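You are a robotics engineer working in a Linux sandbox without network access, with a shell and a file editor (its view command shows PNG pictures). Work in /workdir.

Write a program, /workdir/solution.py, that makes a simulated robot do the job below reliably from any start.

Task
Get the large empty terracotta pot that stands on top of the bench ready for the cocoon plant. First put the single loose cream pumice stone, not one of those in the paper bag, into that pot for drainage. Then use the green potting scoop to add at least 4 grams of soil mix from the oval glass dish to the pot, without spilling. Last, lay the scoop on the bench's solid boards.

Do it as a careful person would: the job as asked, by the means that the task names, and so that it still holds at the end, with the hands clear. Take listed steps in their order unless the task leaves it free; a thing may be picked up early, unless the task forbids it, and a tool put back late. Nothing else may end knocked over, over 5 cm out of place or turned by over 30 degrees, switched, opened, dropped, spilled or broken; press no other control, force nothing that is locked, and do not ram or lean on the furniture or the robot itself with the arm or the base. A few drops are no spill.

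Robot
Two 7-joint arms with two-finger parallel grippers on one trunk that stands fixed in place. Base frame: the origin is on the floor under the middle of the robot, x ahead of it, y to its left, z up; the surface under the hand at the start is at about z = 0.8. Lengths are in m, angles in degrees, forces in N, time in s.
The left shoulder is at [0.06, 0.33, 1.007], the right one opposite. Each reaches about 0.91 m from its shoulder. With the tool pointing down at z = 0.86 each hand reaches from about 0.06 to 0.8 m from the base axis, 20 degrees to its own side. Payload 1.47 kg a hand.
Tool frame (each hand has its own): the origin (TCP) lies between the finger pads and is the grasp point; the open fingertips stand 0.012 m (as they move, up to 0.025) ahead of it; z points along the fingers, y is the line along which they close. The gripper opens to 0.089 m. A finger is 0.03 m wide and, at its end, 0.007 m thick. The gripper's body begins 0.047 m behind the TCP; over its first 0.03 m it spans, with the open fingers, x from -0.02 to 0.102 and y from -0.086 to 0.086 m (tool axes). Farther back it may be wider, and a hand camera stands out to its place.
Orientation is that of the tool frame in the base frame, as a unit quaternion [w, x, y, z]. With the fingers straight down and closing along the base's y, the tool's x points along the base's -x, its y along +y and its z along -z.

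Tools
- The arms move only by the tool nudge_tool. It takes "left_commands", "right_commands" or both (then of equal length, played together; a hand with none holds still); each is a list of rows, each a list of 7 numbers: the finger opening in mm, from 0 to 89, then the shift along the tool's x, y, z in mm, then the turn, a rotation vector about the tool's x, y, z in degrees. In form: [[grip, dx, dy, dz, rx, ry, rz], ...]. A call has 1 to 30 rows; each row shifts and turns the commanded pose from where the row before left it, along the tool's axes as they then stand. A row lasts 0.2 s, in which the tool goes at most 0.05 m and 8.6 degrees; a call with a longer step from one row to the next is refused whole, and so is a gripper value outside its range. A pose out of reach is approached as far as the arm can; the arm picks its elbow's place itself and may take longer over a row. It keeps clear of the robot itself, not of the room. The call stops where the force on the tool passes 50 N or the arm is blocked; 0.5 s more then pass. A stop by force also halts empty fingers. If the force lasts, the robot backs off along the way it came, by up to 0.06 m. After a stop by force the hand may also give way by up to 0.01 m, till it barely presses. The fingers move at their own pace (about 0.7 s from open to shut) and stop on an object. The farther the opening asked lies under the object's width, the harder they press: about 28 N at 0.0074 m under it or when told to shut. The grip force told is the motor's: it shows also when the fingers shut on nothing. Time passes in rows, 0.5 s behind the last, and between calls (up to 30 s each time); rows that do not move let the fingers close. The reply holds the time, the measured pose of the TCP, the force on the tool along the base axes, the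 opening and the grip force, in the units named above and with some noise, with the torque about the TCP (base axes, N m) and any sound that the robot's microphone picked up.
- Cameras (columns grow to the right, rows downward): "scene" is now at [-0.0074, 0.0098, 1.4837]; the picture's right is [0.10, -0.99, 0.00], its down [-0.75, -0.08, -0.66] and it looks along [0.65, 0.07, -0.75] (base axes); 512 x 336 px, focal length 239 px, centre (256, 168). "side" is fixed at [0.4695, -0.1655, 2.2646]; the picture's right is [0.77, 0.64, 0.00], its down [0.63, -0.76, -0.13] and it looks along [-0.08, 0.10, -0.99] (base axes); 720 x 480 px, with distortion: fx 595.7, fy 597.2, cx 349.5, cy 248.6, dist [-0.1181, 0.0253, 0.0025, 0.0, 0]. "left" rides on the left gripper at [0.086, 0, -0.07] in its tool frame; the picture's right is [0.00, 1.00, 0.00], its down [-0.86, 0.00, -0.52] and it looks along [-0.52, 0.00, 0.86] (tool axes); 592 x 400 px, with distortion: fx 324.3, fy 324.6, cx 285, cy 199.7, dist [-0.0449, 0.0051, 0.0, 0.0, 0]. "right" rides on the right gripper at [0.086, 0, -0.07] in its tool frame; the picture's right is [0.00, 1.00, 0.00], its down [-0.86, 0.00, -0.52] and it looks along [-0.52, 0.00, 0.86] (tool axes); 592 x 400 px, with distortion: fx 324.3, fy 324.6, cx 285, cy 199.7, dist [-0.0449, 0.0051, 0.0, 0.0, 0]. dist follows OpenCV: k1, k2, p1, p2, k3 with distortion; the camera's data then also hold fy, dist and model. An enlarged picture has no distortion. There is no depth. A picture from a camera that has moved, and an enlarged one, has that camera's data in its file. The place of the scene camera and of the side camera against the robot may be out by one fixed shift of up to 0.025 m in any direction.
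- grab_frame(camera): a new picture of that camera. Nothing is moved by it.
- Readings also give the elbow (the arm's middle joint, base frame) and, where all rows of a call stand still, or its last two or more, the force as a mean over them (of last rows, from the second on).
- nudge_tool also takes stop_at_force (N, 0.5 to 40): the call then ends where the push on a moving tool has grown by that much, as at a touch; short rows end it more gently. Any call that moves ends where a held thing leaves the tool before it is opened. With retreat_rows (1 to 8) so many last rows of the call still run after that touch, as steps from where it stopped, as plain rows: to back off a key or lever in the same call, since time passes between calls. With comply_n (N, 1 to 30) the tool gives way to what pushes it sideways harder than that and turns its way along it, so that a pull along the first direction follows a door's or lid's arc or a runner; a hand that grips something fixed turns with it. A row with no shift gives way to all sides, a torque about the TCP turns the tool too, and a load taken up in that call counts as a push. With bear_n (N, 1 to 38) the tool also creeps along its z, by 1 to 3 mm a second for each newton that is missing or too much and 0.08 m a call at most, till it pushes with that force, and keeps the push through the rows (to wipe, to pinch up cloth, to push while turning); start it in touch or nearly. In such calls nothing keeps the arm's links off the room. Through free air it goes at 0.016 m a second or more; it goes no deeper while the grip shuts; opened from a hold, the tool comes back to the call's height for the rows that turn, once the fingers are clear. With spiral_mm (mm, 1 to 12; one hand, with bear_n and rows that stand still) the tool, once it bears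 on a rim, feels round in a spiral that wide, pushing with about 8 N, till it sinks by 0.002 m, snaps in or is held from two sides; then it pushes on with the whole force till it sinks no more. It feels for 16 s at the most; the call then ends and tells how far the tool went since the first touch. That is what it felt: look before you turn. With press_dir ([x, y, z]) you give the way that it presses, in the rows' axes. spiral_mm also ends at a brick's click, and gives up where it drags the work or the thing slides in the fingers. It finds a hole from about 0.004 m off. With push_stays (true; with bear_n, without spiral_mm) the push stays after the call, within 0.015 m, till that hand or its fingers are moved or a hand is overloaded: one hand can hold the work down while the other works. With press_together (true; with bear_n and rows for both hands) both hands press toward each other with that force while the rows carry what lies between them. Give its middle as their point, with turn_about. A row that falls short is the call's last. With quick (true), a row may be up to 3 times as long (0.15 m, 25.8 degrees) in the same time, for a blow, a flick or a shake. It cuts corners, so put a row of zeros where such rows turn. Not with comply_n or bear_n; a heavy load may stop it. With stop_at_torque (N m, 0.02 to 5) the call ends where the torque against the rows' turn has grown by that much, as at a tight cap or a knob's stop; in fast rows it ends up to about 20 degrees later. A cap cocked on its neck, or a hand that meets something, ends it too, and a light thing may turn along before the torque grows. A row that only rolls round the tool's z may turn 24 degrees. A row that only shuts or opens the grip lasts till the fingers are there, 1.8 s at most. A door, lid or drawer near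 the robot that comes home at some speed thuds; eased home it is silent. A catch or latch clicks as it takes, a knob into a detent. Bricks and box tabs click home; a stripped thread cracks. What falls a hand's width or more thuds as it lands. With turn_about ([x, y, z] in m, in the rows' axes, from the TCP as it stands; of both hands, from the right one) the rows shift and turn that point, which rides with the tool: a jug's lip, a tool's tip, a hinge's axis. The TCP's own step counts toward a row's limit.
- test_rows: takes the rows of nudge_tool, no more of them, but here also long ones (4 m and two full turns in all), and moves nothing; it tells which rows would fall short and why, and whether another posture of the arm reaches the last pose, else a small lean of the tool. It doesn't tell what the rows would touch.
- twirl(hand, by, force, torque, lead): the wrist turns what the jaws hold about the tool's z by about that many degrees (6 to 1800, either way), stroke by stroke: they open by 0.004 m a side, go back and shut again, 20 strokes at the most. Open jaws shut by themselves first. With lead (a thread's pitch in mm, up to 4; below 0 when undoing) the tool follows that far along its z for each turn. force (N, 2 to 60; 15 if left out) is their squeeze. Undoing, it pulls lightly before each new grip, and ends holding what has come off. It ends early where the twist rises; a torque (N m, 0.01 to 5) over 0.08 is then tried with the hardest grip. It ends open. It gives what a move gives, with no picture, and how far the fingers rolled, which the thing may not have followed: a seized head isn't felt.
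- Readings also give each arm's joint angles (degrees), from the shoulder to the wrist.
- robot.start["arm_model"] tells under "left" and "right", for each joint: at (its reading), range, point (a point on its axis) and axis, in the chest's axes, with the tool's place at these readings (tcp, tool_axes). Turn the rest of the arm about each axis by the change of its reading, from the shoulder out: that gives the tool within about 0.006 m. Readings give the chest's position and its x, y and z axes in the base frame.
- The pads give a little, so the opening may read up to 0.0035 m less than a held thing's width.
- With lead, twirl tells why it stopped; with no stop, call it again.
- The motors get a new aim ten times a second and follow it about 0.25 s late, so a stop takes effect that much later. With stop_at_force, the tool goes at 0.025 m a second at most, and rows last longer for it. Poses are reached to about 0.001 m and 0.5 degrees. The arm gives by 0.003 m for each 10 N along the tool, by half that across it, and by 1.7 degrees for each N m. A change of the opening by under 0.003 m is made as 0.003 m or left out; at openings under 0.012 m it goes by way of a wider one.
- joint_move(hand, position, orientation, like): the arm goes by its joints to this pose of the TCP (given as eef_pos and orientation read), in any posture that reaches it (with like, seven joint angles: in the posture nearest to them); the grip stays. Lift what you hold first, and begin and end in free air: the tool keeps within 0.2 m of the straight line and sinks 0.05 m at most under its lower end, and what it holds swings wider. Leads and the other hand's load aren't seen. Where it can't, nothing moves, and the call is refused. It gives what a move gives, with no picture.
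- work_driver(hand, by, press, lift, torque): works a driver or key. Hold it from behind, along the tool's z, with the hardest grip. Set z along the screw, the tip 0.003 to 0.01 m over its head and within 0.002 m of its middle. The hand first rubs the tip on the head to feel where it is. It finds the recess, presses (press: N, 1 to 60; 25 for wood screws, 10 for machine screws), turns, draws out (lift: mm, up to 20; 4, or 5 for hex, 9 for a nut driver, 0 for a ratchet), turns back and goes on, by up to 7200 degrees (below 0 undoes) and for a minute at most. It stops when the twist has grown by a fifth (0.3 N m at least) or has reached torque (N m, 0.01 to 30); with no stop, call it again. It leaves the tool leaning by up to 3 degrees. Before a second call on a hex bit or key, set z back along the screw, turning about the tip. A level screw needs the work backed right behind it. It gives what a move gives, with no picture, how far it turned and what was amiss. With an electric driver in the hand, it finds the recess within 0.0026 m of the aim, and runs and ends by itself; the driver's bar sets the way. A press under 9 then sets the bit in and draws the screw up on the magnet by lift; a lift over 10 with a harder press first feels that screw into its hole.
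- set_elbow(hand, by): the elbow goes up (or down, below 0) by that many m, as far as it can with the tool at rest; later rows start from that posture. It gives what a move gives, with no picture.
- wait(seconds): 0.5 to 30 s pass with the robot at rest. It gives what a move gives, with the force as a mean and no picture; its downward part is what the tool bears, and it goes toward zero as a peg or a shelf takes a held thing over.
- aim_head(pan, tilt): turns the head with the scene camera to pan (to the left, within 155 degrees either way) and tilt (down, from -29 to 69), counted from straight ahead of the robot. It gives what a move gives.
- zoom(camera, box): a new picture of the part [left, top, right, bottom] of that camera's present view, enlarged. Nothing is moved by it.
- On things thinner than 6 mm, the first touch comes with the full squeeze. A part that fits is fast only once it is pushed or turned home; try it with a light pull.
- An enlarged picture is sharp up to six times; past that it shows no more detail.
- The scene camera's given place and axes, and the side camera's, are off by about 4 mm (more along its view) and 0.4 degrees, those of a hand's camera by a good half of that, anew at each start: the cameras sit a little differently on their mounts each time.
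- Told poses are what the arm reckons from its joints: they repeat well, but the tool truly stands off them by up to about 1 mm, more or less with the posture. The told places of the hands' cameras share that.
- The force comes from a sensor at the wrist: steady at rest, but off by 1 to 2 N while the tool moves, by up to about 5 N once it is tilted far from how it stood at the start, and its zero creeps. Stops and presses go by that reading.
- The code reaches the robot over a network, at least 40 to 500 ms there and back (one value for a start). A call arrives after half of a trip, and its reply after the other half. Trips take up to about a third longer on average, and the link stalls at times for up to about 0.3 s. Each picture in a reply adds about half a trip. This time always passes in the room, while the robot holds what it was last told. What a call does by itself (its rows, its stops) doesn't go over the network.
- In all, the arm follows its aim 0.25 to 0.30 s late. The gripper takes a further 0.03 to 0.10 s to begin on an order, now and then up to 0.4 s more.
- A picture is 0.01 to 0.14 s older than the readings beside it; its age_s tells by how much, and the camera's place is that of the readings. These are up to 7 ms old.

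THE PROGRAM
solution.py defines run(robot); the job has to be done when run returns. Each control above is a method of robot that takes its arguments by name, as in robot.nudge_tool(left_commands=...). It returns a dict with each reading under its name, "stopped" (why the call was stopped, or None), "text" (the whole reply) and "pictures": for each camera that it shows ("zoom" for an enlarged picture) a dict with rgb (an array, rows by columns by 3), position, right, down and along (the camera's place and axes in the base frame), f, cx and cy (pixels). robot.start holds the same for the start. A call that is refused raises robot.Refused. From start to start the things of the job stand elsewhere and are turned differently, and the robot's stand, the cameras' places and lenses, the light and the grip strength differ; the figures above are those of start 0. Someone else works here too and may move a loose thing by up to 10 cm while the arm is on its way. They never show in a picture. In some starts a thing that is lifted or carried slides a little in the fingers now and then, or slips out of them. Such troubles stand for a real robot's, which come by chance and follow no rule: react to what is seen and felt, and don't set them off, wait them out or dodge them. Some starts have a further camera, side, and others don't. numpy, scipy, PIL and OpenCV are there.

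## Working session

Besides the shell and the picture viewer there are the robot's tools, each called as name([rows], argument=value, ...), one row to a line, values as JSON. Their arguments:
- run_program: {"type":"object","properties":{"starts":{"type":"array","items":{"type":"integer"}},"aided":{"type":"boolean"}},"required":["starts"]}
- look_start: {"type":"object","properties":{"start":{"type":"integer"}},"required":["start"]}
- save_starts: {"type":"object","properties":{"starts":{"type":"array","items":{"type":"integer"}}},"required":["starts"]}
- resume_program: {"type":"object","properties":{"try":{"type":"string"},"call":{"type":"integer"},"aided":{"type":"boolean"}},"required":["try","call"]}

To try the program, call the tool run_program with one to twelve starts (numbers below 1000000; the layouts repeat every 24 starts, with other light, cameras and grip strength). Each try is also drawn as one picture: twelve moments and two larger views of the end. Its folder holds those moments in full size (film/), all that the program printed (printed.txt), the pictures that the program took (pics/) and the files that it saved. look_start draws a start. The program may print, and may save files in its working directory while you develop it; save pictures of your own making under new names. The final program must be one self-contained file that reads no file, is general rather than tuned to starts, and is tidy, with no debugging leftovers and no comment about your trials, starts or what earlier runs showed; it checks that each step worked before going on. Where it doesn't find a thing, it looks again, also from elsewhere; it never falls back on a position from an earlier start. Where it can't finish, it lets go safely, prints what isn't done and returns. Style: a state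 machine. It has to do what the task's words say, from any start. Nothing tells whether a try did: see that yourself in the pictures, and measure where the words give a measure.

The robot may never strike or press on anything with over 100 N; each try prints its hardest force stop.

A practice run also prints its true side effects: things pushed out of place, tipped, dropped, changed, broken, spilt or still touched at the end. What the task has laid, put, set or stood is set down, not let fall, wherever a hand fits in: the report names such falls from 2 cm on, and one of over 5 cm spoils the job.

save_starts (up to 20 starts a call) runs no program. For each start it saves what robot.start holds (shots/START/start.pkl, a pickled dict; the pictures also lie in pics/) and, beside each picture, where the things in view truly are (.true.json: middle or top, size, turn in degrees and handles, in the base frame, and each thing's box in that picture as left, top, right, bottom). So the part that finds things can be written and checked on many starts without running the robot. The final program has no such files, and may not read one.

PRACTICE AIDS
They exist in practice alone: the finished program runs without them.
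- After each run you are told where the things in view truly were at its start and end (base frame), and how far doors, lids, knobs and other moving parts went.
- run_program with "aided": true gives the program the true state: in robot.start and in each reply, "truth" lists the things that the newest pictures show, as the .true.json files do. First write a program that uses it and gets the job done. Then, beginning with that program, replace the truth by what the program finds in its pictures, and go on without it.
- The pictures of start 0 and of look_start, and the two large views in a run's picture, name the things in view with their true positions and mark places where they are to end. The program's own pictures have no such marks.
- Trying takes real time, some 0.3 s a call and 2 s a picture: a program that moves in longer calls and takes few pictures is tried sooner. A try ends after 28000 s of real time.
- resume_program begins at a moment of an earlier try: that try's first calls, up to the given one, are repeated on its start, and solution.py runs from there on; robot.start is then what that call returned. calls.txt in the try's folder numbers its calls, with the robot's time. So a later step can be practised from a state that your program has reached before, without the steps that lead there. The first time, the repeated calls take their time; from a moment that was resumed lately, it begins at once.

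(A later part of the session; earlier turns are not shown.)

run_program(starts=[323,324,325,326,327,328,329,330,331,332,333,334])

```text
start 323: the program ran to its end; ended at 130 s after 85 calls; force stops 0; side effects: none; picture: runs/029_start323/film.png
truly, at the start (base frame, m): pumice stone middle [0.512, 0.251, 0.811], turned -129.0 degrees; large terracotta pot middle [0.364, -0.155, 0.849], turned 37.0 degrees; green potting scoop middle [0.297, -0.418, 0.804], turned 106.0 degrees; oval glass dish middle [0.352, 0.081, 0.826], turned -180.0 degrees; potting bench top [0.46, 0.0, 0.8], turned -90.0 degrees; shrivelled leaf middle [0.543, -0.232, 0.803], turned -55.0 degrees; cocoon plant leaf middle [0.528, -0.078, 0.805], turned 40.0 degrees; cream glazed pot middle [0.575, -0.385, 0.858], turned -90.0 degrees; cocoon plant leaf middle [0.572, -0.153, 0.805], turned -140.0 degrees; cocoon plant leaf middle [0.583, -0.009, 0.805], turned -70.0 degrees; sprung prong of the tweezer spoon middle [0.565, 0.211, 0.805], turned to -0.0 degrees (shut 0.0, open 15.0)
truly, at the end (base frame, m): pumice stone middle [0.394, -0.156, 0.816], turned -69.0 degrees; large terracotta pot middle [0.364, -0.155, 0.849], turned 37.0 degrees; green potting scoop middle [0.298, -0.418, 0.804], turned 89.0 degrees; oval glass dish middle [0.352, 0.081, 0.826], turned -180.0 degrees; potting bench top [0.46, 0.0, 0.8], turned -90.0 degrees; lid middle [0.6, 0.555, 0.894], turned -90.0 degrees; pebble cup middle [0.575, -0.545, 0.838], turned -90.0 degrees; cream glazed pot middle [0.575, -0.385, 0.858], turned -90.0 degrees; fertiliser jar middle [0.6, 0.555, 0.849], turned -90.0 degrees; kitchen scale tare button middle [0.509, 0.69, 0.819], slid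 to -0.0 (shut 0.0, open 0.002); fertiliser saucer middle [0.625, 0.39, 0.809], turned -90.0 degrees; moisture meter middle [0.675, -0.718, 0.813], turned -90.0 degrees
truly, parts that move: sprung prong of the tweezer spoon turns from 0 (shut) to 15 (open) degrees: -0 at the start, -0 to -0 on the way, -0 at the end; tool drawer slides from 0 (shut) to 320 (open) mm: 0 at the start, 0 to 0 on the way, 0 at the end; kitchen scale tare button slides from 0 (shut) to 2 (open) mm: -0 at the start, -0 to -0 on the way, -0 at the end; label drawer slides from 0 (shut) to 320 (open) mm: 0 at the start, 0 to 0 on the way, 0 at the end; cloth drawer slides from 0 (shut) to 320 (open) mm: 0 at the start, 0 to 0 on the way, 0 at the end
soil area 28.6 poured 15.7 {'survey': 2}
Done: the stone and the soil mix are in the pot, and the scoop lies on the bench.

start 324: the program ran to its end; ended at 140 s after 86 calls; force stops 0; side effects: none; picture: runs/029_start324/film.png
truly, at the start (base frame, m): pumice stone middle [0.409, 0.459, 0.811], turned 68.0 degrees; large terracotta pot middle [0.4, -0.1, 0.849], turned -90.0 degrees; green potting scoop middle [0.454, -0.341, 0.804], turned 82.0 degrees; oval glass dish middle [0.39, 0.15, 0.826], turned -90.0 degrees; potting bench top [0.46, 0.1, 0.8], turned -90.0 degrees; cream glazed pot middle [0.575, -0.285, 0.858], turned -90.0 degrees; cocoon plant leaf middle [0.528, 0.022, 0.805], turned 40.0 degrees; shrivelled leaf middle [0.543, -0.132, 0.803], turned -55.0 degrees; cocoon plant leaf middle [0.583, 0.091, 0.805], turned -70.0 degrees
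truly, at the end (base frame, m): pumice stone middle [0.403, -0.095, 0.818], turned 50.0 degrees; large terracotta pot middle [0.4, -0.1, 0.849], turned -90.0 degrees; green potting scoop middle [0.409, -0.385, 0.804], turned 59.0 degrees; oval glass dish middle [0.39, 0.15, 0.826], turned -90.0 degrees; potting bench top [0.46, 0.1, 0.8], turned -90.0 degrees; lid middle [0.6, 0.655, 0.894], turned -90.0 degrees; pebble cup middle [0.575, -0.445, 0.838], turned -90.0 degrees; fertiliser jar middle [0.6, 0.655, 0.849], turned -90.0 degrees; fertiliser saucer middle [0.625, 0.49, 0.809], turned -90.0 degrees; cream glazed pot middle [0.575, -0.285, 0.858], turned -90.0 degrees; pot saucer middle [0.575, -0.66, 0.81], turned -90.0 degrees; tweezer spoon middle [0.581, 0.335, 0.805], turned 70.0 degrees; sprung prong of the tweezer spoon middle [0.565, 0.311, 0.805], turned to -0.0 degrees (shut 0.0, open 15.0); moisture meter middle [0.675, -0.618, 0.813], turned -90.0 degrees
truly, parts that move: sprung prong of the tweezer spoon turns from 0 (shut) to 15 (open) degrees: -0 at the start, -0 to -0 on the way, -0 at the end; label drawer slides from 0 (shut) to 320 (open) mm: 0 at the start, 0 to 0 on the way, 0 at the end; kitchen scale tare button slides from 0 (shut) to 2 (open) mm: -0 at the start, -0 to -0 on the way, -0 at the end; tool drawer slides from 0 (shut) to 320 (open) mm: 0 at the start, 0 to 0 on the way, 0 at the end; cloth drawer slides from 0 (shut) to 320 (open) mm: 0 at the start, 0 to 0 on the way, 0 at the end
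soil area 34.9 poured 13.3 {'survey': 2}
Done: the stone and the soil mix are in the pot, and the scoop lies on the bench.

start 325: the program ran to its end; ended at 136 s after 86 calls; force stops 0; side effects: none; picture: runs/029_start325/film.png
truly, at the start (base frame, m): pumice stone middle [0.453, 0.336, 0.811], turned 171.0 degrees; large terracotta pot middle [0.339, -0.154, 0.849], turned -16.0 degrees; green potting scoop middle [0.353, -0.384, 0.804], turned 108.0 degrees; oval glass dish middle [0.39, 0.1, 0.826], turned -90.0 degrees; potting bench top [0.46, 0.05, 0.8], turned -90.0 degrees; cocoon plant leaf middle [0.528, -0.028, 0.805], turned 40.0 degrees; cocoon plant leaf middle [0.583, 0.041, 0.805], turned -70.0 degrees; cocoon plant leaf middle [0.572, -0.103, 0.805], turned -140.0 degrees; sprung prong of the tweezer spoon middle [0.565, 0.261, 0.805], turned to -0.0 degrees (shut 0.0, open 15.0)
truly, at the end (base frame, m): pumice stone middle [0.344, -0.165, 0.818], turned 154.0 degrees; large terracotta pot middle [0.339, -0.154, 0.849], turned -16.0 degrees; green potting scoop middle [0.357, -0.387, 0.804], turned 59.0 degrees; oval glass dish middle [0.39, 0.1, 0.826], turned -90.0 degrees; potting bench top [0.46, 0.05, 0.8], turned -90.0 degrees; lid middle [0.6, 0.605, 0.894], turned -90.0 degrees; pebble cup middle [0.575, -0.495, 0.838], turned -90.0 degrees; fertiliser jar middle [0.6, 0.605, 0.849], turned -90.0 degrees; cream glazed pot middle [0.575, -0.335, 0.858], turned -90.0 degrees; fertiliser saucer middle [0.625, 0.44, 0.809], turned -90.0 degrees; kitchen scale tare button middle [0.509, 0.74, 0.819], slid to -0.0 (shut 0.0, open 0.002); moisture meter middle [0.675, -0.668, 0.813], turned -90.0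 degrees; pot saucer middle [0.575, -0.71, 0.81], turned -90.0 degrees; tweezer spoon middle [0.581, 0.285, 0.805], turned 70.0 degrees; sprung prong of the tweezer spoon middle [0.565, 0.261, 0.805], turned to -0.0 degrees (shut 0.0, open 15.0)
truly, parts that move: sprung prong of the tweezer spoon turns from 0 (shut) to 15 (open) degrees: -0 at the start, -0 to -0 on the way, -0 at the end; kitchen scale tare button slides from 0 (shut) to 2 (open) mm: -0 at the start, -0 to -0 on the way, -0 at the end; label drawer slides from 0 (shut) to 320 (open) mm: 0 at the start, 0 to 0 on the way, 0 at the end; tool drawer slides from 0 (shut) to 320 (open) mm: 0 at the start, 0 to 0 on the way, 0 at the end; cloth drawer slides from 0 (shut) to 320 (open) mm: 0 at the start, 0 to 0 on the way, 0 at the end
soil area 34.7 poured 14.9 {'survey': 2}
Done: the stone and the soil mix are in the pot, and the scoop lies on the bench.

start 326: the program ran to its end; ended at 167 s after 95 calls; force stops 0; side effects: none; picture: runs/029_start326/film.png
truly, at the start (base frame, m): pumice stone middle [0.295, 0.269, 0.811], turned -150.0 degrees; large terracotta pot middle [0.467, -0.144, 0.849], turned -172.0 degrees; green potting scoop middle [0.333, -0.361, 0.804], turned 126.0 degrees; oval glass dish middle [0.44, 0.1, 0.826], turned -90.0 degrees; potting bench top [0.51, 0.05, 0.8], turned -90.0 degrees; cocoon plant leaf middle [0.578, -0.028, 0.805], turned 40.0 degrees; cocoon plant leaf middle [0.633, 0.041, 0.805], turned -70.0 degrees; shrivelled leaf middle [0.593, -0.182, 0.803], turned -55.0 degrees; cream glazed pot middle [0.625, -0.335, 0.858], turned -90.0 degrees; cocoon plant leaf middle [0.622, -0.103, 0.805], turned -140.0 degrees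; sprung prong of the tweezer spoon middle [0.615, 0.261, 0.805], turned to -0.0 degrees (shut 0.0, open 15.0)
truly, at the end (base frame, m): pumice stone middle [0.477, -0.148, 0.818], turned -101.0 degrees; large terracotta pot middle [0.467, -0.144, 0.849], turned -172.0 degrees; green potting scoop middle [0.379, -0.419, 0.804], turned 59.0 degrees; oval glass dish middle [0.44, 0.1, 0.826], turned -90.0 degrees; potting bench top [0.51, 0.05, 0.8], turned -90.0 degrees; lid middle [0.65, 0.605, 0.894], turned -90.0 degrees; pebble cup middle [0.625, -0.495, 0.838], turned -90.0 degrees; fertiliser jar middle [0.65, 0.605, 0.849], turned -90.0 degrees; cream glazed pot middle [0.625, -0.335, 0.858], turned -90.0 degrees; fertiliser saucer middle [0.675, 0.44, 0.809], turned -90.0 degrees; kitchen scale tare button middle [0.559, 0.74, 0.819], slid to -0.0 (shut 0.0, open 0.002)
truly, parts that move: sprung prong of the tweezer spoon turns from 0 (shut) to 15 (open) degrees: -0 at the start, -0 to -0 on the way, -0 at the end; tool drawer slides from 0 (shut) to 320 (open) mm: 0 at the start, 0 to 0 on the way, 0 at the end; kitchen scale tare button slides from 0 (shut) to 2 (open) mm: -0 at the start, -0 to -0 on the way, -0 at the end; label drawer slides from 0 (shut) to 320 (open) mm: 0 at the start, 0 to 0 on the way, 0 at the end; cloth drawer slides from 0 (shut) to 320 (open) mm: 0 at the start, 0 to 0 on the way, 0 at the end
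soil area 30.9 poured 14.0 {'survey': 2}
Done: the stone and the soil mix are in the pot, and the scoop lies on the bench.

start 327: the program ran to its end; ended at 133 s after 85 calls; force stops 0; side effects: none; picture: runs/029_start327/film.png
truly, at the start (base frame, m): pumice stone middle [0.344, 0.489, 0.811], turned 114.0 degrees; large terracotta pot middle [0.367, -0.191, 0.849], turned -164.0 degrees; green potting scoop middle [0.377, -0.441, 0.804], turned 141.0 degrees; oval glass dish middle [0.39, 0.1, 0.826], turned -90.0 degrees; potting bench top [0.46, 0.05, 0.8], turned -90.0 degrees; cream glazed pot middle [0.575, -0.335, 0.858], turned -90.0 degrees; shrivelled leaf middle [0.543, -0.182, 0.803], turned -55.0 degrees; cocoon plant leaf middle [0.528, -0.027, 0.805], turned 40.0 degrees; cocoon plant leaf middle [0.583, 0.041, 0.805], turned -70.0 degrees
truly, at the end (base frame, m): pumice stone middle [0.362, -0.221, 0.815], turned -21.0 degrees; large terracotta pot middle [0.367, -0.191, 0.849], turned -164.0 degrees; green potting scoop middle [0.367, -0.442, 0.804], turned 60.0 degrees; oval glass dish middle [0.39, 0.1, 0.826], turned -90.0 degrees; potting bench top [0.46, 0.05, 0.8], turned -90.0 degrees; lid middle [0.6, 0.605, 0.894], turned -90.0 degrees; pebble cup middle [0.575, -0.495, 0.838], turned -90.0 degrees; fertiliser jar middle [0.6, 0.605, 0.849], turned -90.0 degrees; cream glazed pot middle [0.575, -0.335, 0.858], turned -90.0 degrees; fertiliser saucer middle [0.625, 0.44, 0.809], turned -90.0 degrees; kitchen scale tare button middle [0.509, 0.74, 0.819], slid to -0.0 (shut 0.0, open 0.002); tweezer spoon middle [0.581, 0.285, 0.805], turned 70.0 degrees; moisture meter middle [0.675, -0.668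, 0.813], turned -90.0 degrees; pot saucer middle [0.575, -0.71, 0.81], turned -90.0 degrees; sprung prong of the tweezer spoon middle [0.565, 0.261, 0.805], turned to -0.0 degrees (shut 0.0, open 15.0)
truly, parts that move: sprung prong of the tweezer spoon turns from 0 (shut) to 15 (open) degrees: -0 at the start, -0 to -0 on the way, -0 at the end; kitchen scale tare button slides from 0 (shut) to 2 (open) mm: -0 at the start, -0 to -0 on the way, -0 at the end; label drawer slides from 0 (shut) to 320 (open) mm: 0 at the start, 0 to 0 on the way, 0 at the end; tool drawer slides from 0 (shut) to 320 (open) mm: 0 at the start, 0 to 0 on the way, 0 at the end; cloth drawer slides from 0 (shut) to 320 (open) mm: 0 at the start, 0 to 0 on the way, 0 at the end
soil area 34.6 poured 11.5 {'survey': 2}
Done: the stone and the soil mix are in the pot, and the scoop lies on the bench.

start 328: the program ran to its end; ended at 127 s after 85 calls; force stops 0; side effects: none; picture: runs/029_start328/film.png
truly, at the start (base frame, m): pumice stone middle [0.569, 0.399, 0.811], turned -92.0 degrees; large terracotta pot middle [0.375, -0.146, 0.849], turned 30.0 degrees; green potting scoop middle [0.396, -0.35, 0.804], turned 40.0 degrees; oval glass dish middle [0.44, 0.15, 0.826], turned -90.0 degrees; potting bench top [0.51, 0.1, 0.8], turned -90.0 degrees; shrivelled leaf middle [0.593, -0.132, 0.803], turned -55.0 degrees; cream glazed pot middle [0.625, -0.285, 0.858], turned -90.0 degrees; cocoon plant leaf middle [0.578, 0.022, 0.805], turned 40.0 degrees; cocoon plant leaf middle [0.622, -0.053, 0.805], turned -140.0 degrees; cocoon plant leaf middle [0.633, 0.091, 0.805], turned -70.0 degrees
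truly, at the end (base frame, m): pumice stone middle [0.374, -0.144, 0.817], turned -169.0 degrees; large terracotta pot middle [0.375, -0.146, 0.849], turned 30.0 degrees; green potting scoop middle [0.411, -0.41, 0.804], turned 59.0 degrees; oval glass dish middle [0.44, 0.15, 0.826], turned -90.0 degrees; potting bench top [0.51, 0.1, 0.8], turned -90.0 degrees; lid middle [0.65, 0.655, 0.894], turned -90.0 degrees; pebble cup middle [0.625, -0.445, 0.838], turned -90.0 degrees; fertiliser jar middle [0.65, 0.655, 0.849], turned -90.0 degrees; cream glazed pot middle [0.625, -0.285, 0.858], turned -90.0 degrees; fertiliser saucer middle [0.675, 0.49, 0.809], turned -90.0 degrees; pot saucer middle [0.625, -0.66, 0.81], turned -90.0 degrees; tweezer spoon middle [0.631, 0.335, 0.805], turned 70.0 degrees; sprung prong of the tweezer spoon middle [0.615, 0.311, 0.805], turned to -0.0 degrees (shut 0.0, open 15.0)
truly, parts that move: sprung prong of the tweezer spoon turns from 0 (shut) to 15 (open) degrees: -0 at the start, -0 to -0 on the way, -0 at the end; label drawer slides from 0 (shut) to 320 (open) mm: 0 at the start, 0 to 0 on the way, 0 at the end; tool drawer slides from 0 (shut) to 320 (open) mm: 0 at the start, 0 to 0 on the way, 0 at the end; cloth drawer slides from 0 (shut) to 320 (open) mm: 0 at the start, 0 to 0 on the way, 0 at the end
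soil area 33.1 poured 11.6 {'survey': 2}
Done: the stone and the soil mix are in the pot, and the scoop lies on the bench.

start 329: the program ran to its end; ended at 224 s after 137 calls; force stops 0; side effects: big spoon was dropped, not set down; picture: runs/029_start329/film.png
truly, at the start (base frame, m): pumice stone middle [0.237, 0.481, 0.811], turned 87.0 degrees; large terracotta pot middle [0.34, -0.113, 0.849], turned 61.0 degrees; green potting scoop middle [0.456, -0.363, 0.804], turned -78.0 degrees; oval glass dish middle [0.39, 0.15, 0.826], turned -90.0 degrees; potting bench top [0.46, 0.1, 0.8], turned -90.0 degrees; cream glazed pot middle [0.575, -0.285, 0.858], turned -90.0 degrees; shrivelled leaf middle [0.543, -0.132, 0.803], turned -55.0 degrees; cocoon plant leaf middle [0.528, 0.022, 0.805], turned 40.0 degrees; cocoon plant leaf middle [0.583, 0.091, 0.805], turned -70.0 degrees; cocoon plant leaf middle [0.572, -0.053, 0.805], turned -140.0 degrees; sprung prong of the tweezer spoon middle [0.565, 0.311, 0.805], turned to -0.0 degrees (shut 0.0, open 15.0); tool drawer middle [0.416, 0.1, 0.705], slid to 0.0 (shut 0.0, open 0.32); tweezer spoon middle [0.581, 0.335, 0.805], turned 70.0 degrees; pebble cup middle [0.575, -0.445, 0.838], turned -90.0 degrees
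truly, at the end (base frame, m): pumice stone middle [0.338, -0.132, 0.818], turned 27.0 degrees; large terracotta pot middle [0.34, -0.113, 0.849], turned 61.0 degrees; green potting scoop middle [0.443, -0.364, 0.804], turned 87.0 degrees; oval glass dish middle [0.39, 0.15, 0.826], turned -90.0 degrees; potting bench top [0.46, 0.1, 0.8], turned -90.0 degrees; lid middle [0.6, 0.655, 0.894], turned -90.0 degrees; pebble cup middle [0.575, -0.445, 0.838], turned -90.0 degrees; fertiliser jar middle [0.6, 0.655, 0.849], turned -90.0 degrees; fertiliser saucer middle [0.625, 0.49, 0.809], turned -90.0 degrees; cream glazed pot middle [0.575, -0.285, 0.858], turned -90.0 degrees; tweezer spoon middle [0.581, 0.335, 0.805], turned 70.0 degrees; pot saucer middle [0.575, -0.66, 0.81], turned -90.0 degrees; sprung prong of the tweezer spoon middle [0.565, 0.311, 0.805], turned to -0.0 degrees (shut 0.0, open 15.0); moisture meter middle [0.675, -0.618, 0.813], turned -90.0 degrees
truly, parts that move: sprung prong of the tweezer spoon turns from 0 (shut) to 15 (open) degrees: -0 at the start, -0 to -0 on the way, -0 at the end; tool drawer slides from 0 (shut) to 320 (open) mm: 0 at the start, 0 to 0 on the way, 0 at the end; label drawer slides from 0 (shut) to 320 (open) mm: 0 at the start, 0 to 0 on the way, 0 at the end; kitchen scale tare button slides from 0 (shut) to 2 (open) mm: -0 at the start, -0 to -0 on the way, -0 at the end; cloth drawer slides from 0 (shut) to 320 (open) mm: 0 at the start, 0 to 0 on the way, 0 at the end
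fetch_scoop: the right hand lost what it held
pick_scoop: the right hand lost what it held
dig: the right hand lost what it held
soil area 29.1 poured 11.7 {'survey': 5, 'pick_scoop': 4, 'fetch_scoop': 2, 'recover': 3, 'dig': 2}
Done: the stone and the soil mix are in the pot, and the scoop lies on the bench.

start 330: the program ran to its end; ended at 134 s after 85 calls; force stops 0; side effects: none; picture: runs/029_start330/film.png
truly, at the start (base frame, m): pumice stone middle [0.512, 0.345, 0.811], turned 18.0 degrees; large terracotta pot middle [0.312, -0.162, 0.849], turned 148.0 degrees; green potting scoop middle [0.421, -0.35, 0.804], turned -53.0 degrees; oval glass dish middle [0.39, 0.1, 0.826], turned -90.0 degrees; potting bench top [0.46, 0.05, 0.8], turned -90.0 degrees; cocoon plant leaf middle [0.528, -0.028, 0.805], turned 40.0 degrees; cocoon plant leaf middle [0.583, 0.041, 0.805], turned -70.0 degrees; cream glazed pot middle [0.575, -0.335, 0.858], turned -90.0 degrees; shrivelled leaf middle [0.543, -0.182, 0.803], turned -55.0 degrees; cocoon plant leaf middle [0.572, -0.103, 0.805], turned -140.0 degrees; sprung prong of the tweezer spoon middle [0.565, 0.261, 0.805], turned to -0.0 degrees (shut 0.0, open 15.0)
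truly, at the end (base frame, m): pumice stone middle [0.304, -0.143, 0.816], turned 134.0 degrees; large terracotta pot middle [0.312, -0.162, 0.849], turned 148.0 degrees; green potting scoop middle [0.419, -0.35, 0.804], turned 60.0 degrees; oval glass dish middle [0.39, 0.1, 0.826], turned -90.0 degrees; potting bench top [0.46, 0.05, 0.8], turned -90.0 degrees; lid middle [0.6, 0.605, 0.894], turned -90.0 degrees; pebble cup middle [0.575, -0.495, 0.838], turned -90.0 degrees; fertiliser jar middle [0.6, 0.605, 0.849], turned -90.0 degrees; cream glazed pot middle [0.575, -0.335, 0.858], turned -90.0 degrees; fertiliser saucer middle [0.625, 0.44, 0.809], turned -90.0 degrees; kitchen scale tare button middle [0.509, 0.74, 0.819], slid to -0.0 (shut 0.0, open 0.002); moisture meter middle [0.675, -0.668, 0.813], turned -90.0 degrees; tweezer spoon middle [0.581, 0.285, 0.805], turned 70.0 degrees; pot saucer middle [0.575, -0.71, 0.81], turned -90.0 degrees; sprung prong of the tweezer spoon middle [0.565, 0.261, 0.805], turned to -0.0 degrees (shut 0.0, open 15.0)
truly, parts that move: sprung prong of the tweezer spoon turns from 0 (shut) to 15 (open) degrees: -0 at the start, -0 to -0 on the way, -0 at the end; kitchen scale tare button slides from 0 (shut) to 2 (open) mm: -0 at the start, -0 to -0 on the way, -0 at the end; label drawer slides from 0 (shut) to 320 (open) mm: 0 at the start, 0 to 0 on the way, 0 at the end; tool drawer slides from 0 (shut) to 320 (open) mm: 0 at the start, 0 to 0 on the way, 0 at the end; cloth drawer slides from 0 (shut) to 320 (open) mm: 0 at the start, 0 to 0 on the way, 0 at the end
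soil area 39.8 poured 12.8 {'survey': 2}
Done: the stone and the soil mix are in the pot, and the scoop lies on the bench.

start 331: the program ran to its end; ended at 137 s after 85 calls; force stops 0; side effects: none; picture: runs/029_start331/film.png
truly, at the start (base frame, m): pumice stone middle [0.259, 0.318, 0.811], turned 108.0 degrees; large terracotta pot middle [0.431, -0.169, 0.849], turned -178.0 degrees; green potting scoop middle [0.414, -0.433, 0.804], turned 106.0 degrees; oval glass dish middle [0.346, 0.112, 0.826], turned 101.0 degrees; potting bench top [0.46, 0.05, 0.8], turned -90.0 degrees; cream glazed pot middle [0.575, -0.335, 0.858], turned -90.0 degrees; shrivelled leaf middle [0.543, -0.182, 0.803], turned -55.0 degrees; cocoon plant leaf middle [0.528, -0.028, 0.805], turned 40.0 degrees; cocoon plant leaf middle [0.583, 0.041, 0.805], turned -70.0 degrees; cocoon plant leaf middle [0.572, -0.103, 0.805], turned -140.0 degrees
truly, at the end (base frame, m): pumice stone middle [0.453, -0.165, 0.818], turned 71.0 degrees; large terracotta pot middle [0.431, -0.169, 0.849], turned -178.0 degrees; green potting scoop middle [0.414, -0.436, 0.804], turned 60.0 degrees; oval glass dish middle [0.346, 0.112, 0.826], turned 101.0 degrees; potting bench top [0.46, 0.05, 0.8], turned -90.0 degrees; lid middle [0.6, 0.605, 0.894], turned -90.0 degrees; pebble cup middle [0.575, -0.495, 0.838], turned -90.0 degrees; fertiliser jar middle [0.6, 0.605, 0.849], turned -90.0 degrees; cream glazed pot middle [0.575, -0.335, 0.858], turned -90.0 degrees; fertiliser saucer middle [0.625, 0.44, 0.809], turned -90.0 degrees; kitchen scale tare button middle [0.509, 0.74, 0.819], slid to -0.0 (shut 0.0, open 0.002); tweezer spoon middle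 [0.581, 0.285, 0.805], turned 70.0 degrees; moisture meter middle [0.675, -0.668, 0.813], turned -90.0 degrees; pot saucer middle [0.575, -0.71, 0.81], turned -90.0 degrees; sprung prong of the tweezer spoon middle [0.565, 0.261, 0.805], turned to -0.0 degrees (shut 0.0, open 15.0)
truly, parts that move: sprung prong of the tweezer spoon turns from 0 (shut) to 15 (open) degrees: -0 at the start, -0 to -0 on the way, -0 at the end; tool drawer slides from 0 (shut) to 320 (open) mm: 0 at the start, 0 to 0 on the way, 0 at the end; kitchen scale tare button slides from 0 (shut) to 2 (open) mm: -0 at the start, -0 to -0 on the way, -0 at the end; label drawer slides from 0 (shut) to 320 (open) mm: 0 at the start, 0 to 0 on the way, 0 at the end; cloth drawer slides from 0 (shut) to 320 (open) mm: 0 at the start, 0 to 0 on the way, 0 at the end
soil area 36.1 poured 14.8 {'survey': 2}
Done: the stone and the soil mix are in the pot, and the scoop lies on the bench.

start 332: the program ran to its end; ended at 158 s after 95 calls; force stops 0; side effects: none; picture: runs/029_start332/film.png
truly, at the start (base frame, m): pumice stone middle [0.292, 0.507, 0.811], turned 119.0 degrees; large terracotta pot middle [0.295, -0.152, 0.849], turned 178.0 degrees; green potting scoop middle [0.344, -0.291, 0.804], turned -12.0 degrees; oval glass dish middle [0.39, 0.1, 0.826], turned -90.0 degrees; potting bench top [0.46, 0.05, 0.8], turned -90.0 degrees; sprung prong of the tweezer spoon middle [0.565, 0.261, 0.805], turned to -0.0 degrees (shut 0.0, open 15.0); cocoon plant leaf middle [0.528, -0.028, 0.805], turned 40.0 degrees; shrivelled leaf middle [0.543, -0.182, 0.803], turned -55.0 degrees; cocoon plant leaf middle [0.583, 0.041, 0.805], turned -70.0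 degrees; cream glazed pot middle [0.575, -0.335, 0.858], turned -90.0 degrees
truly, at the end (base frame, m): pumice stone middle [0.293, -0.152, 0.818], turned -68.0 degrees; large terracotta pot middle [0.295, -0.152, 0.849], turned 178.0 degrees; green potting scoop middle [0.358, -0.305, 0.804], turned 60.0 degrees; oval glass dish middle [0.39, 0.1, 0.826], turned -90.0 degrees; potting bench top [0.46, 0.05, 0.8], turned -90.0 degrees; lid middle [0.6, 0.605, 0.894], turned -90.0 degrees; pebble cup middle [0.575, -0.495, 0.838], turned -90.0 degrees; fertiliser jar middle [0.6, 0.605, 0.849], turned -90.0 degrees; cream glazed pot middle [0.575, -0.335, 0.858], turned -90.0 degrees; fertiliser saucer middle [0.625, 0.44, 0.809], turned -90.0 degrees; kitchen scale tare button middle [0.509, 0.74, 0.819], slid to -0.0 (shut 0.0, open 0.002); moisture meter middle [0.675, -0.668, 0.813], turned -90.0 degrees; tweezer spoon middle [0.581, 0.285, 0.805], turned 70.0 degrees; pot saucer middle [0.575, -0.71, 0.81], turned -90.0 degrees; sprung prong of the tweezer spoon middle [0.565, 0.261, 0.805], turned to -0.0 degrees (shut 0.0, open 15.0)
truly, parts that move: sprung prong of the tweezer spoon turns from 0 (shut) to 15 (open) degrees: -0 at the start, -0 to -0 on the way, -0 at the end; kitchen scale tare button slides from 0 (shut) to 2 (open) mm: -0 at the start, -0 to -0 on the way, -0 at the end; label drawer slides from 0 (shut) to 320 (open) mm: 0 at the start, 0 to 0 on the way, 0 at the end; tool drawer slides from 0 (shut) to 320 (open) mm: 0 at the start, 0 to 0 on the way, 0 at the end; cloth drawer slides from 0 (shut) to 320 (open) mm: 0 at the start, 0 to 0 on the way, 0 at the end
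soil area 34.1 poured 12.4 {'survey': 2}
Done: the stone and the soil mix are in the pot, and the scoop lies on the bench.

start 333: the program ran to its end; ended at 156 s after 95 calls; force stops 0; side effects: none; picture: runs/029_start333/film.png
truly, at the start (base frame, m): pumice stone middle [0.301, 0.503, 0.811], turned 88.0 degrees; large terracotta pot middle [0.409, -0.197, 0.849], turned 39.0 degrees; green potting scoop middle [0.286, -0.397, 0.804], turned 57.0 degrees; oval glass dish middle [0.353, 0.151, 0.826], turned -93.0 degrees; potting bench top [0.46, 0.05, 0.8], turned -90.0 degrees; shrivelled leaf middle [0.543, -0.182, 0.803], turned -55.0 degrees; cream glazed pot middle [0.575, -0.335, 0.858], turned -90.0 degrees; cocoon plant leaf middle [0.528, -0.028, 0.805], turned 40.0 degrees; cocoon plant leaf middle [0.572, -0.103, 0.805], turned -140.0 degrees
truly, at the end (base frame, m): pumice stone middle [0.408, -0.197, 0.818], turned 25.0 degrees; large terracotta pot middle [0.409, -0.197, 0.849], turned 39.0 degrees; green potting scoop middle [0.331, -0.425, 0.804], turned 60.0 degrees; oval glass dish middle [0.353, 0.151, 0.826], turned -93.0 degrees; potting bench top [0.46, 0.05, 0.8], turned -90.0 degrees; lid middle [0.6, 0.605, 0.894], turned -90.0 degrees; pebble cup middle [0.575, -0.495, 0.838], turned -90.0 degrees; fertiliser jar middle [0.6, 0.605, 0.849], turned -90.0 degrees; cream glazed pot middle [0.575, -0.335, 0.858], turned -90.0 degrees; fertiliser saucer middle [0.625, 0.44, 0.809], turned -90.0 degrees; kitchen scale tare button middle [0.509, 0.74, 0.819], slid to -0.0 (shut 0.0, open 0.002); moisture meter middle [0.675, -0.668, 0.813], turned -90.0 degrees; tweezer spoon middle [0.581,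 0.285, 0.805], turned 70.0 degrees; pot saucer middle [0.575, -0.71, 0.81], turned -90.0 degrees; sprung prong of the tweezer spoon middle [0.565, 0.261, 0.805], turned to -0.0 degrees (shut 0.0, open 15.0)
truly, parts that move: kitchen scale tare button slides from 0 (shut) to 2 (open) mm: -0 at the start, -0 to -0 on the way, -0 at the end; sprung prong of the tweezer spoon turns from 0 (shut) to 15 (open) degrees: -0 at the start, -0 to -0 on the way, -0 at the end; label drawer slides from 0 (shut) to 320 (open) mm: 0 at the start, 0 to 0 on the way, 0 at the end; tool drawer slides from 0 (shut) to 320 (open) mm: 0 at the start, 0 to 0 on the way, 0 at the end; cloth drawer slides from 0 (shut) to 320 (open) mm: 0 at the start, 0 to 0 on the way, 0 at the end
soil area 38.1 poured 13.8 {'survey': 2}
Done: the stone and the soil mix are in the pot, and the scoop lies on the bench.

start 334: the program ran to its end; ended at 178 s after 86 calls; force stops 0; side effects: none; picture: runs/029_start334/film.png
truly, at the start (base frame, m): pumice stone middle [0.521, 0.513, 0.811], turned 36.0 degrees; large terracotta pot middle [0.4, -0.15, 0.849], turned -90.0 degrees; green potting scoop middle [0.321, -0.328, 0.804], turned -20.0 degrees; oval glass dish middle [0.39, 0.1, 0.826], turned -90.0 degrees; potting bench top [0.46, 0.05, 0.8], turned -90.0 degrees; shrivelled leaf middle [0.543, -0.182, 0.803], turned -55.0 degrees; cocoon plant leaf middle [0.528, -0.028, 0.805], turned 40.0 degrees; cream glazed pot middle [0.575, -0.335, 0.858], turned -90.0 degrees; cocoon plant leaf middle [0.572, -0.103, 0.805], turned -140.0 degrees
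truly, at the end (base frame, m): pumice stone middle [0.429, -0.14, 0.816], turned -63.0 degrees; large terracotta pot middle [0.4, -0.15, 0.849], turned -90.0 degrees; green potting scoop middle [0.363, -0.39, 0.804], turned 61.0 degrees; oval glass dish middle [0.39, 0.1, 0.826], turned -90.0 degrees; potting bench top [0.46, 0.05, 0.8], turned -90.0 degrees; lid middle [0.6, 0.605, 0.894], turned -90.0 degrees; pebble cup middle [0.575, -0.495, 0.838], turned -90.0 degrees; fertiliser jar middle [0.6, 0.605, 0.849], turned -90.0 degrees; cream glazed pot middle [0.575, -0.335, 0.858], turned -90.0 degrees; fertiliser saucer middle [0.625, 0.44, 0.809], turned -90.0 degrees; kitchen scale tare button middle [0.509, 0.74, 0.819], slid to -0.0 (shut 0.0, open 0.002); moisture meter middle [0.675, -0.668, 0.813], turned -90.0 degrees; tweezer spoon middle [0.581, 0.285, 0.805], turned 70.0 degrees; pot saucer middle [0.575, -0.71, 0.81], turned -90.0 degrees; sprung prong of the tweezer spoon middle [0.565, 0.261, 0.805], turned to -0.0 degrees (shut 0.0, open 15.0)
truly, parts that move: kitchen scale tare button slides from 0 (shut) to 2 (open) mm: -0 at the start, -0 to -0 on the way, -0 at the end; sprung prong of the tweezer spoon turns from 0 (shut) to 15 (open) degrees: -0 at the start, -0 to -0 on the way, -0 at the end; tool drawer slides from 0 (shut) to 320 (open) mm: 0 at the start, 0 to 0 on the way, 0 at the end; label drawer slides from 0 (shut) to 320 (open) mm: 0 at the start, 0 to 0 on the way, 0 at the end; cloth drawer slides from 0 (shut) to 320 (open) mm: 0 at the start, 0 to 0 on the way, 0 at the end
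soil area 34.6 poured 12.5 {'survey': 2}
Done: the stone and the soil mix are in the pot, and the scoop lies on the bench.
```

```bash
cd /workdir/runs; grep -n "" 029_start329/log.txt | sed -n '42,200p' | grep -v ":scoop 0\|:pot 0\|:dish 0" | sed -e 's/(right hand): the force on.*/TOUCH/' -e 's/(right hand): the held.*/LOST/' -e 's/ F ([^)]*)//' -e 's/ ([-0-9 ]*) None//' | cut -c1-120
```

```text
42:stone area 6.652
43:== survey 49.5
44:  nudge t 51.1 left (0.3128 -0.0715 1.05) w 0.0887
45:  joint t 53.1 left (0.4392 0.5011 1.16) w 0.0887
49:== pick_scoop 53.1
50:lean None
51:== fetch_scoop 53.1
52:  nudge t 55.4 right (0.4399 -0.4999 1.16) w 0.0887
53:  joint t 57.2 right (0.4118 -0.3632 1.101) w 0.0887
54:patch 37.01 (0.4644 -0.3924 0.84) 0.0877 0.0192
55:  joint t 58.7 right (0.3334 -0.3776 1.101) w 0.0887
56:patch 37.31 (0.4587 -0.3931 0.84) 0.089 0.0191
57:placed (0.4582 -0.3646 0.81) -77.84 4.912
58:fetch (0.06 -0.017) -4 0
59:  nudge t 60.4 right (0.3338 -0.3776 1.101) w 0.034
60:  joint t 62.5 right (0.4551 -0.4291 1.05) w 0.034
61:  nudge t 64.3 right (0.4538 -0.4282 0.9057) w 0.034
62:  nudge t 69.5 right (0.4545 -0.4282 0.8266) w 0.0344 (-7 3 -8 139 6 40 58) stopped in row 22 TOUCH
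63:  nudge t 70.3 right (0.4542 -0.4282 0.8284) w 0.034
64:  nudge t 71.6 right (0.4577 -0.4293 0.8354) w 0.0036
65:  nudge t 72.9 right (0.4539 -0.4284 0.8483) w 0.0029
66:!! the right hand lost what it held
67:== recover 72.9
68:  nudge t 74.4 right (0.454 -0.4281 0.9525) w 0 (-7 -10 -8 130 3 62 61) stopped in row 4 LOST
69:  nudge t 76 right (0.4539 -0.4282 0.9529) w 0.0887
70:== survey 76
71:  nudge t 77.5 right (0.4534 -0.428 1.05) w 0.0887
72:  joint t 80.1 right (0.4398 -0.4998 1.16) w 0.0887
76:== pick_scoop 80.1
77:lean 26
78:  nudge t 82.5 right (0.4399 -0.4998 1.16) w 0.0887
79:  joint t 85.7 right (0.4486 -0.3586 1.05) w 0.0887
80:  nudge t 86.5 right (0.4487 -0.359 1.031) w 0.0887
82:scoop at (0.4482 -0.369 0.8112) -77.52
83:  nudge t 88.8 right (0.4447 -0.355 0.9004) w 0.034
85:scoop at (0.448 -0.3673 0.8112) -77.77
86:  nudge t 90.5 right (0.4456 -0.3535 0.861) w 0.034
87:  nudge t 93.2 right (0.4442 -0.3546 0.8281) w 0.034 (-5 -2 12 146 -42 40 118) stopped in row 10 TOUCH
88:  nudge t 94.1 right (0.4447 -0.3543 0.8307) w 0.034
89:  nudge t 95.2 right (0.4445 -0.3545 0.8306) w 0.0097
90:  nudge t 96.5 right (0.4444 -0.3541 0.8506) w 0.0097
91:inward (0 0 0)
92:  nudge t 98.8 right (0.4446 -0.354 1.049) w 0 (-2 -22 11 128 -23 72 93) stopped in row 8 LOST
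93:!! the right hand lost what it held
94:== recover 98.8
95:  nudge t 100.2 right (0.4448 -0.3541 1.049) w 0.0883
96:== survey 100.2
97:  joint t 103.4 right (0.4403 -0.5006 1.16) w 0.0883
101:== pick_scoop 103.4
102:lean 12
103:  nudge t 105.8 right (0.44 -0.4997 1.161) w 0.0883
104:  joint t 109 right (0.4613 -0.2165 1.049) w 0.0883
105:  nudge t 109.9 right (0.4609 -0.2164 1.03) w 0.0883
107:scoop at (0.4647 -0.2252 0.8112) -70.6
108:  nudge t 112 right (0.462 -0.2175 0.8988) w 0.0344
110:scoop at (0.4648 -0.2231 0.8112) -70.2
111:  nudge t 113.6 right (0.4622 -0.2158 0.859) w 0.0344
112:  nudge t 116.4 right (0.462 -0.2159 0.8265) w 0.0344 (7 4 14 138 -21 40 106) stopped in row 10 TOUCH
113:  nudge t 117.3 right (0.4616 -0.2161 0.8282) w 0.0344
114:  nudge t 118.6 right (0.4617 -0.2161 0.8283) w 0.0097
115:  nudge t 119.8 right (0.4619 -0.2153 0.849) w 0.0097
116:inward (0 0 0)
117:  nudge t 122.1 right (0.461 -0.2164 1.05) w 0.0097
118:== dig 122.1
119:  joint t 126.2 right (0.4666 0.0254 1.05) w 0.0097
120:  nudge t 128.2 right (0.4673 0.0258 1.021) w 0 (34 16 15 89 -16 81 -68) stopped in row 1 LOST
121:!! the right hand lost what it held
122:== recover 128.2
123:  nudge t 130.4 right (0.4675 0.0254 1.02) w 0.0887
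124:== survey 130.4
125:  nudge t 131.3 right (0.4672 0.0249 1.049) w 0.0883
126:  joint t 133.3 right (0.439 -0.5005 1.161) w 0.0887
130:== pick_scoop 133.3
131:lean None
132:== fetch_scoop 133.3
133:  nudge t 135.7 right (0.4399 -0.4995 1.161) w 0.0887
134:  joint t 137.5 right (0.4468 -0.0169 1.1) w 0.0887
135:patch 46.09 (0.4295 0.0293 0.84) 0.0999 0.0215
136:  joint t 139 right (0.3894 -0.0731 1.101) w 0.0887
137:patch 46.5 (0.4316 0.0312 0.84) 0.1 0.0217
138:placed (0.4531 0.0067 0.8524) 134.5 0.2616
139:fetch (-0.003 0) 26 0
140:  nudge t 140.7 right (0.3893 -0.0732 1.101) w 0.0336
141:  joint t 143.6 right (0.4613 -0.0011 1.05) w 0.0336
142:  nudge t 145.1 right (0.4617 -0.0025 0.953) w 0.0336
143:  nudge t 150.4 right (0.462 -0.0029 0.8642) w 0.0336
144:  nudge t 151.3 right (0.4623 -0.0029 0.8662) w 0.0336
145:  nudge t 152.6 right (0.4623 -0.0029 0.8661) w 0.0101
146:  nudge t 153.9 right (0.4617 -0.0033 0.8861) w 0.0101
147:inward (0 0 0)
148:  nudge t 156 right (0.4618 -0.0022 1.049) w 0.0101
149:== dig 156
150:  joint t 157.5 right (0.4702 0.0157 1.05) w 0.0101
151:  nudge t 158.5 right (0.4703 0.0162 1.02) w 0.0101
152:hold 1 (0.0073 -0.0014 0.0155) 20.12 -0.3787 load 0
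153:  nudge t 160.1 right (0.4592 0.0388 0.9705) w 0.0101
155:  nudge t 161.5 right (0.4621 0.032 0.9573) w 0.0101
156:  nudge t 167.8 right (0.4336 0.0826 0.8841) w 0.0101
157:  nudge t 170.5 right (0.4344 0.0798 0.9269) w 0.0101
158:hold 0.9019 (0.0076 -0.0008 0.0135) 21.05 -1.176 load 11.36
159:  nudge t 177.5 right (0.4312 0.0766 0.9242) w 0.0101
160:  nudge t 179.1 right (0.4346 0.0791 0.9242) w 0.0101
161:hold 0.9346 (0.0082 -0.0012 0.0133) 21.34 0.1957 load 11.63
162:  nudge t 180.7 right (0.4296 0.0869 0.9648) w 0.0101
163:== pour 180.7
164:  nudge t 184.8 right (0.3797 -0.1785 0.9642) w 0.0101
166:hold 0.9393 (0.0086 -0.0008 0.0139) 22.53 0.1926 load 11.69
167:  nudge t 191.6 right (0.3478 -0.1283 0.9904) w 0.0101
168:  nudge t 196.2 right (0.3315 -0.101 0.9959) w 0.0101
169:hold 1 (0.0088 -0.0011 0.0153) 22.82 0.3725 load 0
170:  nudge t 200.2 right (0.3778 -0.1791 0.9881) w 0.0101
171:== lay_scoop 200.2
172:  nudge t 201.3 right (0.3773 -0.179 0.9997) w 0.0101
173:  nudge t 204.6 right (0.4437 -0.3804 0.8704) w 0.0101
174:hold 1 (0.0086 -0.0009 0.0136) 22.65 0.8619 load 0
175:  nudge t 206 right (0.4445 -0.3776 0.8488) w 0.0101
176:  nudge t 208.2 right (0.4437 -0.378 0.8287) w 0.0101 (-4 5 -16 138 36 53 -135) stopped in row 8 TOUCH
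177:  nudge t 209.3 right (0.4436 -0.378 0.8286) w 0.0336
178:  nudge t 210.8 right (0.444 -0.3784 0.8582) w 0.0336
179:  nudge t 212.5 right (0.4433 -0.3777 0.9998) w 0.0883
181:== check_job 212.5
182:  nudge t 214.1 right (0.4439 -0.3777 1.05) w 0.0883
183:  joint t 216.8 right (0.4402 -0.5001 1.16) w 0.0883
184:  nudge t 217.7 left (0.44 0.5001 1.16) w 0.0887
185:  joint t 219.8 left (0.3117 -0.0718 1.05) w 0.0887
186:  nudge t 220.7 left (0.3123 -0.0719 1.021) w 0.0887
187:pot 1 (0.3384 -0.1127 0.898)
188:  nudge t 222.1 left (0.3123 -0.0719 1.05) w 0.0887
189:  joint t 224 left (0.439 0.5015 1.16) w 0.0887
```

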